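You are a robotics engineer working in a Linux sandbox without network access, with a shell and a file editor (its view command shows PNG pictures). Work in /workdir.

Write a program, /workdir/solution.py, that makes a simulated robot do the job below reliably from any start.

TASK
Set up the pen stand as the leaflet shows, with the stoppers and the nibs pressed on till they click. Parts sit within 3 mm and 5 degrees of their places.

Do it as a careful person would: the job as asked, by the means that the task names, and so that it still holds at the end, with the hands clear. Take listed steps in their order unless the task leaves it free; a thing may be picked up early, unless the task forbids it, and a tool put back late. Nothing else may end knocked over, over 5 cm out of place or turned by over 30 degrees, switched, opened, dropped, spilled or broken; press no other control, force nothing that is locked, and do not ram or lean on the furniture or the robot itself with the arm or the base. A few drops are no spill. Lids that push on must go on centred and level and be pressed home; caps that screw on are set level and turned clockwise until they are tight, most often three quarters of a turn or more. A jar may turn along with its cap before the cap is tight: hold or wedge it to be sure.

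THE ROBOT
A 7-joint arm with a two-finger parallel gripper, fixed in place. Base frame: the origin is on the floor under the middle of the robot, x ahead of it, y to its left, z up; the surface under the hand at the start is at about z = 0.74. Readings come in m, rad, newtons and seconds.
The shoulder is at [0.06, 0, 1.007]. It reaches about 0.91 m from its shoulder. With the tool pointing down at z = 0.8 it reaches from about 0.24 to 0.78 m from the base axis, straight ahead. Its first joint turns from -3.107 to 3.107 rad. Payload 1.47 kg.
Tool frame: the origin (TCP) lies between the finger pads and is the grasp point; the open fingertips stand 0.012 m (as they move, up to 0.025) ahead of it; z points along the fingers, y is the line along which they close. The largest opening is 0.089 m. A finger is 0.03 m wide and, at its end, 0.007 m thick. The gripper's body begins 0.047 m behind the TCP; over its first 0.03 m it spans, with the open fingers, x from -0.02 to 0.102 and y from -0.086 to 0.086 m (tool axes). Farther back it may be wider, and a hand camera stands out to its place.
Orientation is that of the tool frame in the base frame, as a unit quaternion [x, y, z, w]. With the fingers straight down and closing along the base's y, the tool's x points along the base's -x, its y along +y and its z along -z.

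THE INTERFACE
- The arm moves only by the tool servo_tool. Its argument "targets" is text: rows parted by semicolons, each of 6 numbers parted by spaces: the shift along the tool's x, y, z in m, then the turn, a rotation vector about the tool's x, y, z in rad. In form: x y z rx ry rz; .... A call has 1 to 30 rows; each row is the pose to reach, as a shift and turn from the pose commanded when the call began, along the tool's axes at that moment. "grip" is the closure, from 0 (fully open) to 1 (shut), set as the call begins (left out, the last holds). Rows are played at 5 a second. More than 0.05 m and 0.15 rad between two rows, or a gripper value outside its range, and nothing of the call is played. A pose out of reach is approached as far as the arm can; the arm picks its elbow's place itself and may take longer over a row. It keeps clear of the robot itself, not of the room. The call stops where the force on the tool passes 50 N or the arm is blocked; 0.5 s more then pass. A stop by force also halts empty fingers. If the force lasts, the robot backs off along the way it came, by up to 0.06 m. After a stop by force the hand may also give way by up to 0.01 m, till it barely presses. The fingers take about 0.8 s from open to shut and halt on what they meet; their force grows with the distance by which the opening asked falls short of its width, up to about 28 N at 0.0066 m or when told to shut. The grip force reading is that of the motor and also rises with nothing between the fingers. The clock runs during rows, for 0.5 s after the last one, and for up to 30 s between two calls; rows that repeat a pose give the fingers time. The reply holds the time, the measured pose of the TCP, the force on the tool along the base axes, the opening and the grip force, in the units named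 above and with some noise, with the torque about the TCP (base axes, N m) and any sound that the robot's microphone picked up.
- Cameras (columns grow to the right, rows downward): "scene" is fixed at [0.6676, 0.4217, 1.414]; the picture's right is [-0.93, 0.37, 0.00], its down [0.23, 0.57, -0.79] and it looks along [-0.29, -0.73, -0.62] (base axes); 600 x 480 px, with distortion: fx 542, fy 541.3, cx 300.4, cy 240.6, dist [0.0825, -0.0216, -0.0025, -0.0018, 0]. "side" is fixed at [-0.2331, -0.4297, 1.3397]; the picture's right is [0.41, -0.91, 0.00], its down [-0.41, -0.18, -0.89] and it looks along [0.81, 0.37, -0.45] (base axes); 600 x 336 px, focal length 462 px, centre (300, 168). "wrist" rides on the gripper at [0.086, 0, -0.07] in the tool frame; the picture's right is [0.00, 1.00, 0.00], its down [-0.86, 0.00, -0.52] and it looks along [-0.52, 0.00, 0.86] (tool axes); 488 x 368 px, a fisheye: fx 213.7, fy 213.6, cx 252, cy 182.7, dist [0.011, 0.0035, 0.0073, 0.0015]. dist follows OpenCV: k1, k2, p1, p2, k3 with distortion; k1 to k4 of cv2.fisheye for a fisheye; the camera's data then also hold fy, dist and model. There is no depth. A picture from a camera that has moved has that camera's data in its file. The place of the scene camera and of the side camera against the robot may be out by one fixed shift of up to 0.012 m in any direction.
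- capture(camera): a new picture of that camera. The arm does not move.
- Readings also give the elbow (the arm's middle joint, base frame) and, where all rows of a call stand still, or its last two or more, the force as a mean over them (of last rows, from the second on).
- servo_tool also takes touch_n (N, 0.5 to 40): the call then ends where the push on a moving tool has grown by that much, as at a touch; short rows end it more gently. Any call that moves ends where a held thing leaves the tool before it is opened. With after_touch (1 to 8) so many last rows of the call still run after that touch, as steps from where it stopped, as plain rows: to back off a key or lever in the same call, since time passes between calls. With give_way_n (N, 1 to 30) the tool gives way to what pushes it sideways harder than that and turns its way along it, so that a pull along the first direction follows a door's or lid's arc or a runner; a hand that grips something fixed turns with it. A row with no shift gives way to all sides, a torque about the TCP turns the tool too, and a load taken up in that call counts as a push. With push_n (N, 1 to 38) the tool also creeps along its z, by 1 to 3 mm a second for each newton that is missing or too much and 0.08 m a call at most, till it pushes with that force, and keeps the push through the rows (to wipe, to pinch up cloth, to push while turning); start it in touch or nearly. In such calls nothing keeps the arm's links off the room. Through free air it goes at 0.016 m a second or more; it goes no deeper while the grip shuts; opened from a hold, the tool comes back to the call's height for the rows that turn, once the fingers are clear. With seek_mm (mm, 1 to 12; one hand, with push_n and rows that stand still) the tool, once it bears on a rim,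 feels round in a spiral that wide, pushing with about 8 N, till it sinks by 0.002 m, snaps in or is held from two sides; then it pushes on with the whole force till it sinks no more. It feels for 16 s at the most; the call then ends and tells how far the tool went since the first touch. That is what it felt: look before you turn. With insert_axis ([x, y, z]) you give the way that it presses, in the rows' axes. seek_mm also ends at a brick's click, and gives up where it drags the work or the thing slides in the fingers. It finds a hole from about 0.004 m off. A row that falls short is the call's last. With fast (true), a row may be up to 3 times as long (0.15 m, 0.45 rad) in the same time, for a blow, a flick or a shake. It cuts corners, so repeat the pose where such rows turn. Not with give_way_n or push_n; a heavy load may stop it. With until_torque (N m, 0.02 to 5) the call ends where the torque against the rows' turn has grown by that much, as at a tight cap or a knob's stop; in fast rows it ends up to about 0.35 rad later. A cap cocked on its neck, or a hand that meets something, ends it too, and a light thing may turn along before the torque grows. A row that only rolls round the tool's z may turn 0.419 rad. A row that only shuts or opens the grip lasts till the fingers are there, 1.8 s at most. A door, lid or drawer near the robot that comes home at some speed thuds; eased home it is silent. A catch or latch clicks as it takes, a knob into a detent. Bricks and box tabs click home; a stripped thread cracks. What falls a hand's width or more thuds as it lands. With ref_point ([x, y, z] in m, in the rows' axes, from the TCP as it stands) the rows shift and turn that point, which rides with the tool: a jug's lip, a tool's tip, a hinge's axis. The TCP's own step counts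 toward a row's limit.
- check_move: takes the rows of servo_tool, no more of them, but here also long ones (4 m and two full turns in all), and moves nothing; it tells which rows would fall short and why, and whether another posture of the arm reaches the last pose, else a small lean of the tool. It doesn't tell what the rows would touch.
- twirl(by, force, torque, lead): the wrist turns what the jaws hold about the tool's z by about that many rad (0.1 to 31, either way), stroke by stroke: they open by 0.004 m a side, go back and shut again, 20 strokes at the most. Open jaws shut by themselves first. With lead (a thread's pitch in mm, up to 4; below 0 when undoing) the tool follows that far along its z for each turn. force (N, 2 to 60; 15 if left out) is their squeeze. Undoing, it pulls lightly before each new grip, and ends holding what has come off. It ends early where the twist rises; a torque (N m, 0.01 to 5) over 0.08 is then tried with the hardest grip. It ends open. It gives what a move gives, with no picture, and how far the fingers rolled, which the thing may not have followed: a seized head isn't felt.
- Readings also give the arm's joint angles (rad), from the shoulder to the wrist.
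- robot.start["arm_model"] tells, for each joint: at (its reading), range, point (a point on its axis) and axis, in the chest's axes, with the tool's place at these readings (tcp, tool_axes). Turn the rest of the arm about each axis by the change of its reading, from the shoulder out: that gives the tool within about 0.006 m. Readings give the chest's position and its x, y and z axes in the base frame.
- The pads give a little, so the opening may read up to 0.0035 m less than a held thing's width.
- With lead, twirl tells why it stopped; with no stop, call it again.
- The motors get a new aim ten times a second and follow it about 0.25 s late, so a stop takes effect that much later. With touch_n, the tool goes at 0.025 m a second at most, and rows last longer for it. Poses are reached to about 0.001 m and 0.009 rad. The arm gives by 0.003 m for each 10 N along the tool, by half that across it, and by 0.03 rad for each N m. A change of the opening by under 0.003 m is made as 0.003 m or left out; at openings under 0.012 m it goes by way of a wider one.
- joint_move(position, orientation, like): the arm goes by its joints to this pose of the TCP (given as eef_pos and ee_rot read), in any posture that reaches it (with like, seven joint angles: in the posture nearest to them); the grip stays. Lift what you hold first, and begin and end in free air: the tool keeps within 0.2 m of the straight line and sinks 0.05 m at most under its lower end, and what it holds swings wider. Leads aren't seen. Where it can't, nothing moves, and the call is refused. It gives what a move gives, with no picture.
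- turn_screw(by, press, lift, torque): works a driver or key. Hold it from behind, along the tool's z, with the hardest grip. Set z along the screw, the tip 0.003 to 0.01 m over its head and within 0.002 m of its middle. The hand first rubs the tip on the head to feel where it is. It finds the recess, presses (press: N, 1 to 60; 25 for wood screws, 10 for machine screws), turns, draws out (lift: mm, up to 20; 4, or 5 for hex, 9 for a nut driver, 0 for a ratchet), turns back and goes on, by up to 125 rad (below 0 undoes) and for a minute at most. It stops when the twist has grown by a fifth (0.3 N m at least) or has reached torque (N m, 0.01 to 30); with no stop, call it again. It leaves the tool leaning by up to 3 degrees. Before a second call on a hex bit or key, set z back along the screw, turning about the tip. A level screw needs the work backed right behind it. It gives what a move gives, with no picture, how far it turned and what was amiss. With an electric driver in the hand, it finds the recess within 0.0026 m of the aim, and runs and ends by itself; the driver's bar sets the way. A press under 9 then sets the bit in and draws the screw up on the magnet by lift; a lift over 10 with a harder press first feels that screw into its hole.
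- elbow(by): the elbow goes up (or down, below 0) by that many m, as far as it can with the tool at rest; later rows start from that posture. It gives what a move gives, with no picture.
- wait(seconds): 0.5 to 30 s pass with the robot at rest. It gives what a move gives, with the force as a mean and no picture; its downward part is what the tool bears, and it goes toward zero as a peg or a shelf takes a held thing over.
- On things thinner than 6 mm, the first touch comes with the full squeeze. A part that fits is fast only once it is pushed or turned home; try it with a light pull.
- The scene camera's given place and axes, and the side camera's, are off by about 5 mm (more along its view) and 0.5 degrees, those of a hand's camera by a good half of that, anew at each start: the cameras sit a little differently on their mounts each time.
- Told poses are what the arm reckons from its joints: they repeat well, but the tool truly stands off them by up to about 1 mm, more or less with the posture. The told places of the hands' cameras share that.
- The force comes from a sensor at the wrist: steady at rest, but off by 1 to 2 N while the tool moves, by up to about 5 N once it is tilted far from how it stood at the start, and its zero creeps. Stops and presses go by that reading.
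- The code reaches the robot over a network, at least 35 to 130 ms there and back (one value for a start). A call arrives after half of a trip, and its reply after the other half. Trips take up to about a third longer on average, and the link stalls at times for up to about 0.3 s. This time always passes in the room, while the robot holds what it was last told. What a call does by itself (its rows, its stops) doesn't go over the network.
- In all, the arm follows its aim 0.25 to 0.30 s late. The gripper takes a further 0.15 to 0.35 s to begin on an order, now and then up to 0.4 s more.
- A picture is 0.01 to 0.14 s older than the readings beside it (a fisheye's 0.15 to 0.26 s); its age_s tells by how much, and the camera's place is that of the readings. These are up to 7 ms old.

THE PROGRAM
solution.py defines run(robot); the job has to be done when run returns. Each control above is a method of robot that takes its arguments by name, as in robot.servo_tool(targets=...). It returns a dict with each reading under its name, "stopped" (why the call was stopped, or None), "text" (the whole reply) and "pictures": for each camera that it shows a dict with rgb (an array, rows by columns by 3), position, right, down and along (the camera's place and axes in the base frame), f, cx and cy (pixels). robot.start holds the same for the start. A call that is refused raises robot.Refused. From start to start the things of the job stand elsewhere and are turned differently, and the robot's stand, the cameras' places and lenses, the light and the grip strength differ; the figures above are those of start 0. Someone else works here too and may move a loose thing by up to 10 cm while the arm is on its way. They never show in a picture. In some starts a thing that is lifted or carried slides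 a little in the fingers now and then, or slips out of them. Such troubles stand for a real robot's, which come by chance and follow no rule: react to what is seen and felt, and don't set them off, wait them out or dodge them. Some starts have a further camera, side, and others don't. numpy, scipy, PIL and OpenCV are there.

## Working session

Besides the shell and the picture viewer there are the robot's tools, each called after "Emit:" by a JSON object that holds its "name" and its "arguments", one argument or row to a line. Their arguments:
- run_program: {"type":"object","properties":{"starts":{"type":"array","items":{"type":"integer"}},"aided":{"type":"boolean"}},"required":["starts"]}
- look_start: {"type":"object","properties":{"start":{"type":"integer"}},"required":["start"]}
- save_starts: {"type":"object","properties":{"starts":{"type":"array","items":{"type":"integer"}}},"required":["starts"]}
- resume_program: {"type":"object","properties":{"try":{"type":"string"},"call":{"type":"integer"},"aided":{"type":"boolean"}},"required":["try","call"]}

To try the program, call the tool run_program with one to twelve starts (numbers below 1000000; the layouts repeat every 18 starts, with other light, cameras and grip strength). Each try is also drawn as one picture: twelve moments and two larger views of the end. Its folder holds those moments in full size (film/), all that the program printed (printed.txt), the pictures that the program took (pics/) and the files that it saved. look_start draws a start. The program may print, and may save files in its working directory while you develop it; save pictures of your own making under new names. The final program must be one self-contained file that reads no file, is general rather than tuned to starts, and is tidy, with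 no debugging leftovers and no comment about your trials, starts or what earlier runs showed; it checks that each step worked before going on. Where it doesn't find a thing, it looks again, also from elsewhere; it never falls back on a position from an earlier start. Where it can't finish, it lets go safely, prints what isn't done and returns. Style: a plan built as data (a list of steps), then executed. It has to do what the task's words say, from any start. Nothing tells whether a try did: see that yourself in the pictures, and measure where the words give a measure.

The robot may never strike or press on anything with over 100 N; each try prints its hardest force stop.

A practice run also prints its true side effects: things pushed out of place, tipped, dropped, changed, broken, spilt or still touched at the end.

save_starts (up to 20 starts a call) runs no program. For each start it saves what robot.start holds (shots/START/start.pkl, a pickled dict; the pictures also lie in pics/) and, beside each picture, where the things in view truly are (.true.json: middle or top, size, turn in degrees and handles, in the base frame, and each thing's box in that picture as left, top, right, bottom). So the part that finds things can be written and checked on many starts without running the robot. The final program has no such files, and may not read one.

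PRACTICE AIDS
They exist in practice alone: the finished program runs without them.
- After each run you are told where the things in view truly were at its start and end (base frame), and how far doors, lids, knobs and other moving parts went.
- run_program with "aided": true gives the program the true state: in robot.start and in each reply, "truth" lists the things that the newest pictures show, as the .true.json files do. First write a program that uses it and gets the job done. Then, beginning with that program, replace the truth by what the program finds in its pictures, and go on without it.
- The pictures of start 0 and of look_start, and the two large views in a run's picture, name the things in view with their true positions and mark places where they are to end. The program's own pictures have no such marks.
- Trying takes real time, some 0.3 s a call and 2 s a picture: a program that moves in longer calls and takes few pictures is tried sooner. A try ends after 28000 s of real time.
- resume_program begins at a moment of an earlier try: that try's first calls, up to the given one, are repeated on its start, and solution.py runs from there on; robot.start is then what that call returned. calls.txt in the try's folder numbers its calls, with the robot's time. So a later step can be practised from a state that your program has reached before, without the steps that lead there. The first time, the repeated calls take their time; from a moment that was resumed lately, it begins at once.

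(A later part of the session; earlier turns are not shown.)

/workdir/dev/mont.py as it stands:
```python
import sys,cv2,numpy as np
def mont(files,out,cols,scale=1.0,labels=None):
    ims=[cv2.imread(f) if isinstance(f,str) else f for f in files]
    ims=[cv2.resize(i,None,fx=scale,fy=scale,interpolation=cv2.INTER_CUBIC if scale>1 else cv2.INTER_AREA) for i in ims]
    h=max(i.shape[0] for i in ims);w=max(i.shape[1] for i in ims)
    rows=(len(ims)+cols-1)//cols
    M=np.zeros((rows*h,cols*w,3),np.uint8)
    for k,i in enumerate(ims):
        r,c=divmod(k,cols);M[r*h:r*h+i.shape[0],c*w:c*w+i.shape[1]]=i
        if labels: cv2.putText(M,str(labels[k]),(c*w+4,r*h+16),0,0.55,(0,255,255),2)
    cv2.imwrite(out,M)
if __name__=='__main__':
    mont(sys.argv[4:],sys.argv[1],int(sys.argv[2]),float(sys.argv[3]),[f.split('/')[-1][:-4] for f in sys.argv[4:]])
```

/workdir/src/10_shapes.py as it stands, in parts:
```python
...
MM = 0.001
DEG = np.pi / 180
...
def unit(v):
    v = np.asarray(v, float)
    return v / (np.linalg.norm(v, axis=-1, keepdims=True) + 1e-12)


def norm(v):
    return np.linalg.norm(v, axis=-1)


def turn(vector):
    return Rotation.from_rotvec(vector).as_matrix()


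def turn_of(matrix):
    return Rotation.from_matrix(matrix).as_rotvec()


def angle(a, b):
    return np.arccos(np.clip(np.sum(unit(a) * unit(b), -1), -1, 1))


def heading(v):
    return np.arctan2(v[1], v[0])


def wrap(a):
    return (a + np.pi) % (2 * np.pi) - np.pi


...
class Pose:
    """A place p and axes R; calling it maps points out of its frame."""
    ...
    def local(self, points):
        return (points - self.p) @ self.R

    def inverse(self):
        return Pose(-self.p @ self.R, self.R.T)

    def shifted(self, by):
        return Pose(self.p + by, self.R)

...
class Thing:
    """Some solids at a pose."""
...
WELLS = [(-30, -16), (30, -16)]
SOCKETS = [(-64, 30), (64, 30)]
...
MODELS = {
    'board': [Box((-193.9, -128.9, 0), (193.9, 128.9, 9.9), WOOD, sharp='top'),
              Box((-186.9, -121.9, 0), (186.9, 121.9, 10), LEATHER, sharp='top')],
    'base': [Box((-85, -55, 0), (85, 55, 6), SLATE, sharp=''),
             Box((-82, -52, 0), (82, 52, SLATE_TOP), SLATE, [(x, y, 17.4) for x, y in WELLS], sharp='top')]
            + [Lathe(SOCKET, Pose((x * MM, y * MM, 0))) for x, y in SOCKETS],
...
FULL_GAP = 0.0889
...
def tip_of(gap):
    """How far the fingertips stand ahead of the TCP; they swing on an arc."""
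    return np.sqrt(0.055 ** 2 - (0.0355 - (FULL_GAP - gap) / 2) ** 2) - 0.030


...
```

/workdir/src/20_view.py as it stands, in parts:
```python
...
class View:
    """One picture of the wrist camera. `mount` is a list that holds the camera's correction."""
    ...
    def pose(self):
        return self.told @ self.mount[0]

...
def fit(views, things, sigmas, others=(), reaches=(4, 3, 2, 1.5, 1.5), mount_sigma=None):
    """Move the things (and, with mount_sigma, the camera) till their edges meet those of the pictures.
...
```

View /workdir/dev/m1.png

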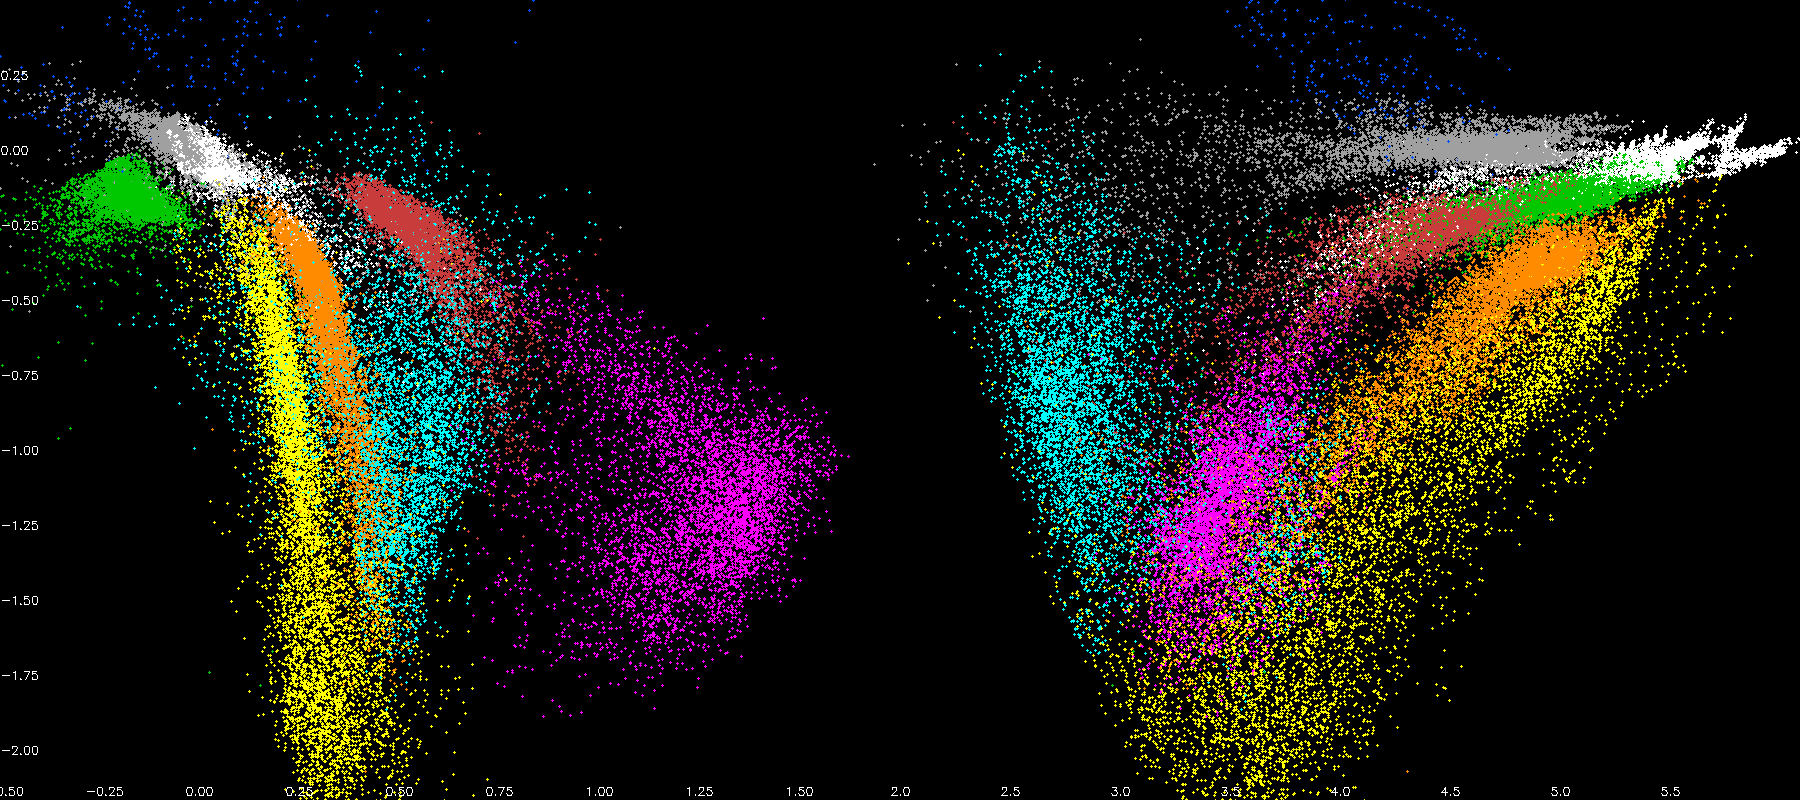

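```bash
cd /workdir
cat > src/30_arm.py <<'E'


# ------------------------------------------------------------------- the arm

SHOULDER = np.array([0.06, 0, 1.007])
UPPER_ARM, FOREARM, FOREARM_DROOP = 0.2977, 0.3512, 12.75 * DEG
WRIST_BACK, WRIST_ASIDE = 0.2468, 0.076
ROLL_LIMIT = 2.85
CAMERA = Pose((0.086, 0, -0.0695), np.stack([Y, turn(-31.1 * DEG * Y) @ -X, turn(-31.1 * DEG * Y) @ Z], 1))


def posture(p, z):
    """The arm with its elbow up, for TCP places p and tool directions z (any number).

    Returns the elbow, the wrist centre, the direction from that towards the
    tool's axis, and whether the arm can stand like this.
    """
    flange = p - WRIST_BACK * z
    wrist = flange - WRIST_ASIDE * unit((flange - SHOULDER) * (1, 1, 0))
    for _ in range(5):
        line = wrist - SHOULDER
        span, out = norm(line), unit(line * (1, 1, 0))
        lift = np.arcsin(line[..., 2] / span) + np.arccos(
            np.clip((span ** 2 + UPPER_ARM ** 2 - FOREARM ** 2) / (2 * span * UPPER_ARM), -1, 1))
        elbow = SHOULDER + UPPER_ARM * (np.cos(lift)[..., None] * out + np.sin(lift)[..., None] * Z)
        slope = np.arcsin(unit(wrist - elbow)[..., 2]) - FOREARM_DROOP
        forearm = np.cos(slope)[..., None] * out + np.sin(slope)[..., None] * Z
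        aside = unit(forearm - z * np.sum(forearm * z, -1, keepdims=True))
        wrist = flange - WRIST_ASIDE * aside
    bend = angle(forearm, z)
    able = ((norm(wrist - SHOULDER) < UPPER_ARM + FOREARM - 0.009) & (norm((wrist - SHOULDER)[..., :2]) > 0.17)
            & (bend > 0.25) & (bend < 2.35))
    return elbow, wrist, aside, able


def roll_of(p, R):
    """The last joint's angle for tool poses, and whether the arm reaches them."""
    _, _, aside, able = posture(p, R[..., 2])
    roll = np.arctan2(-np.sum(aside * R[..., 1], -1), np.sum(aside * R[..., 0], -1))
    return roll, able & (np.abs(roll) < ROLL_LIMIT)


def tool_axes(p, z, roll):
    aside = posture(p, z)[2]
    x = np.cos(roll)[..., None] * aside + np.sin(roll)[..., None] * np.cross(z, aside)
    return np.stack([x, np.cross(z, x), z], -1)


def sweep(a, b, step=0.036, swing=0.11):
    """Tool poses from a to b on a straight line; the last joint never passes its stop."""
    rolls = [roll_of(e.p, e.R)[0] for e in (a, b)]
    count = int(max(norm(b.p - a.p) / step, (abs(rolls[1] - rolls[0]) + angle(a.axis, b.axis)) / swing)) + 1
    while True:
        t = np.linspace(0, 1, count + 1)
        p, z = a.p + t[:, None] * (b.p - a.p), unit(a.axis + t[:, None] * (b.axis - a.axis))
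        R = tool_axes(p, z, rolls[0] + t * (rolls[1] - rolls[0]))
        if norm(turn_of(R[:-1].transpose(0, 2, 1) @ R[1:])).max() < 1.15 * swing or count > 150:
            return [Pose(*e) for e in zip(p[1:], R[1:])]
        count += 1 + count // 4


def slide(a, b, step):
    """Tool poses from a to a nearby b."""
    by = turn_of(b.R @ a.R.T)
    count = int(max(norm(b.p - a.p) / step, norm(by) / 0.1)) + 1
    return [Pose(a.p + t * (b.p - a.p), turn(t * by) @ a.R) for t in np.linspace(0, 1, count + 1)[1:]]


class Arm:
    """The robot's controls, in terms of poses."""

    def __init__(self, robot):
        self.robot = robot
        self.read(robot.start)
        self.mount = [Pose()]
        self.sightings = []

    def read(self, reply):
        self.tool = Pose(reply['eef_pos'], Rotation.from_quat(reply['ee_rot']).as_matrix())
        self.force, self.gap = np.array(reply['ft_force']), reply['finger_gap']
        self.squeeze, self.stopped, self.reply = reply['gripper_force'], reply['stopped'], reply

    def follow(self, poses, rest=1, **options):
        """Play the poses; says whether all of them were played."""
        poses = poses + poses[-1:] * rest
        for k in range(0, len(poses), 30):
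            start = self.tool if k == 0 else poses[k - 1]
            rows = [np.r_[start.local(pose.p), turn_of(start.R.T @ pose.R)] for pose in poses[k:k + 30]]
            self.read(self.robot.servo_tool(targets='; '.join(' '.join(f'{v:.5f}' for v in row) for row in rows), **options))
            if self.stopped:
                return False
        return True

    def move(self, pose, step=0.02, **options):
        return self.follow(slide(self.tool, pose, step), **options)

    def open_to(self, gap):
        self.follow([self.tool], rest=0, grip=float(np.clip(1 - gap / FULL_GAP, 0, 1)))

    def look(self):
        """A picture from the wrist, in the frame in which the TCP is told."""
        picture = self.robot.capture(camera='wrist')['pictures']['wrist']
        axes = Rotation.from_matrix(np.stack([picture[k] for k in ('right', 'down', 'along')], 1)).as_matrix()
        self.sightings.append((self.tool.R, picture['position'] - self.tool(CAMERA.p)))
        rows = np.vstack([np.hstack([R, np.eye(3)]) for R, _ in self.sightings])
        apart = np.linalg.solve(rows.T @ rows + np.diag([0.5, 0.5, 0.5, 0.05, 0.05, 0.05]),
                                rows.T @ np.concatenate([d for _, d in self.sightings]))
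        return View(picture, Pose(picture['position'] - apart[3:], axes), self.mount, self.tool, self.gap)
E
cat > dev/dbg.py <<'E'
import pickle as _pk
LOG=[]
def _wrap(arm):
    cap=arm.robot.capture
    class R:
        def __getattr__(s,k): return getattr(arm._r,k)
        def capture(s,camera):
            o=cap(camera=camera); d=dict(o['pictures'][camera]); d.update(p=arm.tool.p,R=arm.tool.R,gap=arm.gap,truth=o.get('truth'),cam=camera,tag=TAG[0]); LOG.append(d); return o
    arm._r=arm.robot; arm.robot=R()
TAG=['']
def show(A,tag,ref=None):
    o=A.reply; snd=[l for l in o['text'].split('\n') if 'sound' in l or 'heard' in l or 'seek' in l or 'touch' in l]
    print('%s t=%.0f'%(tag,o['time']),np.round((A.tool.p-(ref.p if ref else 0))*1000,1),np.round(turn_of(A.tool.R@ref.R.T)/DEG,2) if ref else '','F',o['ft_force'],'gap',o['finger_gap'],o['gripper_force'],(o['stopped'] or '')[:60],snd or '')
def truth_things(tr):
    out=[]
    for t in tr:
        n=t['name']; k={'slate stand base':'base','brown desk board':'board','nib block':'block','china inkwell':'inkwell','brass stopper':'stopper','black pen holder':'black holder','red pen holder':'red holder','gilt nib':'nib','leaflet':'leaflet'}.get(n)
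        if not k: continue
        R=turn(Z*t['yaw']*DEG); p=np.array(t['centre'])-Z*t['size'][2]/2
        if k=='leaflet': p=p-R[:,1]*0.0925
        th=Thing(k,Pose(p,R)); th.truth=t; out.append(th)
    return out
def tshow(kind):
    for t in truth_things(LOG[-1]['truth']):
        if kind in t.kind: print('   truth',t.kind,t.truth['centre'],t.truth['yaw'],t.truth['tilt'],t.truth['foot_top_z'])
E
cat > dev/e3.py <<'E'
def run(robot):
    try: run2(robot)
    finally: _pk.dump(LOG,open('log.pkl','wb'))
def run2(robot):
    A=Arm(robot); _wrap(A)
    def down(p,roll,z=-Z): return Pose(p,tool_axes(np.array(p,float),z,np.array(roll)))
    def go(pose,h=0.97):
        a=Pose([*A.tool.p[:2],max(h,A.tool.p[2])],A.tool.R); b=Pose([*pose.p[:2],max(h,pose.p[2])],pose.R)
        A.follow(sweep(A.tool,a)+sweep(a,b)+sweep(b,pose))
    def settle(pose,n=2):
        for k in range(n): A.move(pose)
    def look(tag): TAG[0]=tag; return A.look()
    print(roll_of(A.tool.p,A.tool.R),A.reply['joint angles'])
    go(down([0.47,0.15,1.04],-2.7)); look('first'); T=truth_things(LOG[-1]['truth'])
    for t in T: t.pose.p[2]={'board':.74,'leaflet':.74,'nib':.78}.get(t.kind,.756 if 'holder' in t.kind else .75)
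    get=lambda k:[t for t in T if t.kind==k]; base=get('base')[0]; V=[]
    for roll in (-2.7,-1.2,0.4,2.0):
        go(down([base.pose.p[0]-0.03,base.pose.p[1],0.935],roll),0.935); V.append(look('cal')); print(roll,A.reply['joint angles'])
    big=[t for t in T if t.kind in('base','board','block')]; FLAT=([.01,.01,1e-5,1e-4,1e-4,.1],np.eye(3))
    print(fit(V,big,[FLAT]*3,[t for t in T if t not in big],reaches=(8,5,3,2,1.5,1.5),mount_sigma=[.004]*3+[.008]*3),A.mount[0].p,base.pose.p)
    ref=A.tool
    for d in ([.3,0,0],[.3,0,0],[.3,0,0],[-.3,0,0],[-.3,0,0],[-.3,0,0],[0,.3,0],[0,.3,0],[0,-.3,0],[0,-.3,0],[0,0,-.3],[0,0,-.3],[0,0,-5],[0,0,-5],[0,0,5]):
        A.move(A.tool.shifted(np.array(d)*MM)); show(A,'step %s'%d,ref)
    def R_of(yaw): return turn(Z*yaw)@np.diag([-1.,1,-1])
    byaw=heading(base.pose.R[:,0])
    def near(yaw,c):
        return min((wrap(yaw+k*np.pi) for k in (0,1)),key=lambda y:abs(roll_of(c,R_of(y))[0])>2.7 or abs(wrap(y))/10)
    def job(part,pyaw,tipz,gap,open_,seat,syaw,mode):
        tip=tip_of(gap); P=Pose(part.pose.p+Z*(tipz+tip),R_of(near(pyaw,part.pose.p)))
        A.open_to(open_); go(P.shifted(Z*0.04)); v=look('pre '+part.kind); old=part.pose
        q=fit([v,*V],[part],[([.003,.003,1e-4,1e-3,1e-3,1e-3],np.eye(3))],[t for t in T if t is not part]); print(part.kind,'fit',q,(part.pose.p-old.p)*1000)
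        P=Pose(part.pose.p+Z*(tipz+tip),P.R); A.move(P.shifted(Z*0.02)); A.move(P,0.01); show(A,'at',P); A.open_to(0); show(A,'shut',P)
        G=A.tool.inverse()@part.pose; G.p[1]=0
        A.move(P.shifted(Z*0.04),0.01); S=Pose(seat+Z*(tipz+tip),R_of(near(syaw,seat))); go(S.shifted(Z*0.04),1.02 if 'holder' in part.kind else 0.97)
        return G,S
    def held(part,G,tag):
        v=look(tag); part.pose=A.tool@G; old=part.pose
        q=fit([v],[part],[([.002,.0003,.001,.005,.02,.01],A.tool.R)],[t for t in T if t is not part]); print('  held',q,(part.pose.p-old.p)@A.tool.R*1000,turn_of(part.pose.R@old.R.T)@A.tool.R/DEG)
        old=base.pose; b2=Thing('base',old); q=fit([v],[b2],[FLAT],[t for t in T if t is not base]); print('  base',q,(b2.pose.p-old.p)*1000); return v
    def finish(part,open_):
        part.pose=A.tool@G; A.open_to(open_); show(A,'open'); A.move(A.tool.shifted(Z*0.05),0.01); look('done '+part.kind); tshow(part.kind)
    for part,w in zip(get('inkwell'),WELLS):
        seat=base.pose([w[0]*MM,w[1]*MM,0.01]); G,S=job(part,-0.5,0.019,.042,.062,seat,byaw,0)
        A.move(S.shifted(Z*0.02)); settle(S.shifted(Z*0.02),1); held(part,G,'hover inkwell'); show(A,'hover',S)
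        A.move(S.shifted(-Z*0.008),0.004,touch_n=5); show(A,'touch',S); look('seated'); finish(part,.054)
    for part,ink in zip(get('stopper'),get('inkwell')):
        G,S=job(part,-0.5,0.0145,.015,.04,ink.pose.p+Z*0.026,byaw,0)
        A.move(S.shifted(Z*0.012)); settle(S.shifted(Z*0.012),1); held(part,G,'hover stopper'); show(A,'hover',S)
        A.move(S.shifted(-Z*0.002),0.003,touch_n=3); show(A,'touch',S)
        for k in range(14):
            A.move(A.tool.shifted(-Z*0.001)); show(A,'  press',S)
            if A.force[2]>28: break
        print(A.reply['text']) if part is get('stopper')[0] else None
        look('seated'); finish(part,.034)
    kyaw=heading(get('block')[0].pose.R[:,0])
    pens=[get('black holder')[0],get('red holder')[0]]
    for part,w in zip(pens,SOCKETS):
        G,S=job(part,kyaw+np.pi/2,0.103,.012,.03,base.pose([w[0]*MM,w[1]*MM,0.024]),byaw,0)
        settle(S.shifted(Z*0.04),1); held(part,G,'hover pen'); show(A,'hover',S)
        A.move(S.shifted(-Z*0.02),0.004,touch_n=4); show(A,'touch',S); look('seated'); finish(part,.026)
    for part,pen in zip(get('nib'),pens):
        G,S=job(part,kyaw+np.pi/2,0.007,.008,.026,pen.pose([0,0,0.1206]),byaw+np.pi/2,0)
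        A.move(S.shifted(Z*0.014)); settle(S.shifted(Z*0.014),1); v=held(part,G,'hover nib'); show(A,'hover',S)
        old=pen.pose; q=fit([v],[pen],[([.0005,.0005,1e-4,.03,.03,1e-3],np.eye(3))],[t for t in T if t is not pen]); d=pen.pose([0,0,.125])-part.pose.p; print('  pen',q,(pen.pose([0,0,.125])-old([0,0,.125]))*1000,d*1000)
        S=Pose(A.tool.p+d*(1,1,0)-Z*0.014,S.R); settle(S.shifted(Z*0.012),2); show(A,'hover',S); look('hover2 nib')
        A.move(S.shifted(-Z*0.002),0.003,touch_n=3); show(A,'touch',S)
        for k in range(14):
            A.move(A.tool.shifted(-Z*0.001)); show(A,'  press',S)
            if A.force[2]>25: break
        look('seated'); finish(part,.022)
    go(down([0.45,0.2,1.02],-2.7),1.02); look('end'); tshow('')
E
cat src/*.py dev/dbg.py dev/e3.py > solution.py
```

```text
(no output)
```

Emit:
{"name": "run_program", "arguments": {
  "starts": [3],
  "aided": true
}}

```text
start 3: the program ran to its end; ended at 307 s after 220 calls; force stops 0; side effects: none; picture: runs/007_start3/film.png
truly, at the start (base frame, m): slate stand base middle [0.535, 0.233, 0.779], turned 7.0 degrees; china inkwell middle [0.382, 0.254, 0.766], turned -73.0 degrees; black pen holder middle [0.55, 0.141, 0.82], turned 100.0 degrees; china inkwell middle [0.483, 0.408, 0.766], turned -45.0 degrees; red pen holder middle [0.599, 0.15, 0.82], turned 100.0 degrees; brass stopper middle [0.395, 0.186, 0.764], turned -90.0 degrees; gilt nib middle [0.452, 0.124, 0.799], turned -80.0 degrees; brass stopper middle [0.426, 0.328, 0.764], turned -28.0 degrees; gilt nib middle [0.501, 0.133, 0.799], turned -80.0 degrees; brown desk board middle [0.496, 0.279, 0.745], turned -80.0 degrees; nib block middle [0.525, 0.137, 0.768], turned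 -80.0 degrees
truly, at the end (base frame, m): slate stand base middle [0.535, 0.233, 0.779], turned 7.0 degrees; china inkwell middle [0.508, 0.214, 0.776], turned 141.0 degrees; black pen holder middle [0.468, 0.255, 0.838], turned 97.0 degrees; china inkwell middle [0.568, 0.221, 0.776], turned 172.0 degrees; red pen holder middle [0.595, 0.271, 0.838], turned 96.0 degrees; brass stopper middle [0.508, 0.214, 0.801], turned 125.0 degrees; gilt nib middle [0.469, 0.267, 0.916], turned -14.0 degrees; brass stopper middle [0.568, 0.221, 0.801], turned -172.0 degrees; gilt nib middle [0.595, 0.271, 0.913], turned 7.0 degrees; nib block middle [0.526, 0.137, 0.768], turned -80.0 degrees; brown desk board middle [0.497, 0.279, 0.745], turned -80.0 degrees; leaflet middle [0.819, 0.191, 0.873], turned -94.0 degrees
81 28.0  
  pen [np.float64(0.6756756756756757)] [-1.20718136 -0.32862447 -0.00298027] [-1.08413825 -1.81400712 -9.83355223]
hover t=282 [ 0.1  0.2 11.8] [ 0.16  0.01 -0.18] F [0.5, -0.2, -0.2] gap 0.0081 27.9  
touch t=284 [ 0.3 -0.3  0.4] [0.16 0.01 0.3 ] F [0.9, -0.3, 0.4] gap 0.0081 28.0 stopped in row 6: the force on the tool changed by as much a 
  press t=285 [ 0.4 -0.2  0.4] [0.16 0.01 0.3 ] F [0.4, -0.1, 2.1] gap 0.0081 28.2  
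  press t=286 [ 0.6 -0.2  0.3] [0.16 0.01 0.3 ] F [0.6, -0.3, 3.6] gap 0.0081 28.0  
  press t=287 [1.1 0.1 0.2] [ 0.25 -0.07  0.3 ] F [0.4, -0.4, 5.0] gap 0.0081 28.1  
  press t=288 [ 0.6 -0.4  0.3] [ 0.26 -0.23  0.3 ] F [0.5, -0.2, 6.1] gap 0.0081 27.6  
  press t=290 [1.4 0.2 0.1] [ 0.26 -0.23  0.3 ] F [0.3, -0.2, 7.0] gap 0.0081 28.5  
  press t=290 [1.2 0.2 0.1] [ 0.26 -0.23  0.3 ] F [0.5, -0.5, 8.6] gap 0.0081 28.0  
  press t=292 [1.4 0.3 0. ] [ 0.34 -0.3   0.3 ] F [0.4, -0.3, 9.5] gap 0.0081 28.7  
  press t=293 [ 1.9  0.6 -0.1] [ 0.35 -0.46  0.3 ] F [0.5, 0.0, 10.8] gap 0.0081 28.0  
  press t=294 [ 2.2  0.1 -0.1] [ 0.44 -0.54  0.3 ] F [0.5, -0.2, 12.0] gap 0.0081 27.8  
  press t=295 [ 2.1  0.  -0.1] [ 0.44 -0.54  0.3 ] F [0.4, -0.3, 11.8] gap 0.0081 27.5  
  press t=296 [ 2.5  0.8 -0.3] [ 0.45 -0.7   0.3 ] F [0.7, -0.2, 13.1] gap 0.0081 27.5  
  press t=297 [ 3.3  0.8 -1.1] [ 0.45 -0.7   0.3 ] F [0.3, -0.3, 14.4] gap 0.0081 27.5  ['heard: snap']
  press t=298 [ 3.3  0.8 -1.2] [ 0.45 -0.7   0.3 ] F [0.1, -0.5, 14.2] gap 0.0081 28.0  
  press t=299 [ 3.5  1.  -1.2] [ 0.45 -0.7   0.3 ] F [0.0, -0.2, 15.4] gap 0.0081 28.5  
open t=301 [596.9 270.6 925.4]  F [0.5, -0.3, -0.3] gap 0.0224 0.1  
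   truth nib [0.469, 0.267, 0.916] -14.0 38 [0.898, 0.934]
   truth nib [0.595, 0.271, 0.913] 7.0 0 [0.894, 0.932]
   truth base [0.535, 0.233, 0.779] 7.0 0 [0.75, 0.808]
   truth inkwell [0.508, 0.214, 0.776] 141.0 0 [0.76, 0.793]
   truth black holder [0.468, 0.255, 0.838] 97.0 0 [0.774, 0.903]
   truth inkwell [0.568, 0.221, 0.776] 172.0 0 [0.76, 0.793]
   truth red holder [0.595, 0.271, 0.838] 96.0 0 [0.774, 0.903]
   truth stopper [0.508, 0.214, 0.801] 125.0 0 [0.787, 0.815]
   truth nib [0.469, 0.267, 0.916] -14.0 38 [0.898, 0.934]
   truth stopper [0.568, 0.221, 0.801] -172.0 0 [0.787, 0.815]
   truth nib [0.595, 0.271, 0.913] 7.0 0 [0.894, 0.932]
   truth block [0.526, 0.137, 0.768] -80.0 0 [0.75, 0.787]
   truth board [0.497, 0.279, 0.745] -80.0 0 [0.74, 0.75]
   truth leaflet [0.819, 0.191, 0.873] -94.0 0 [0.74, 1.005]
```

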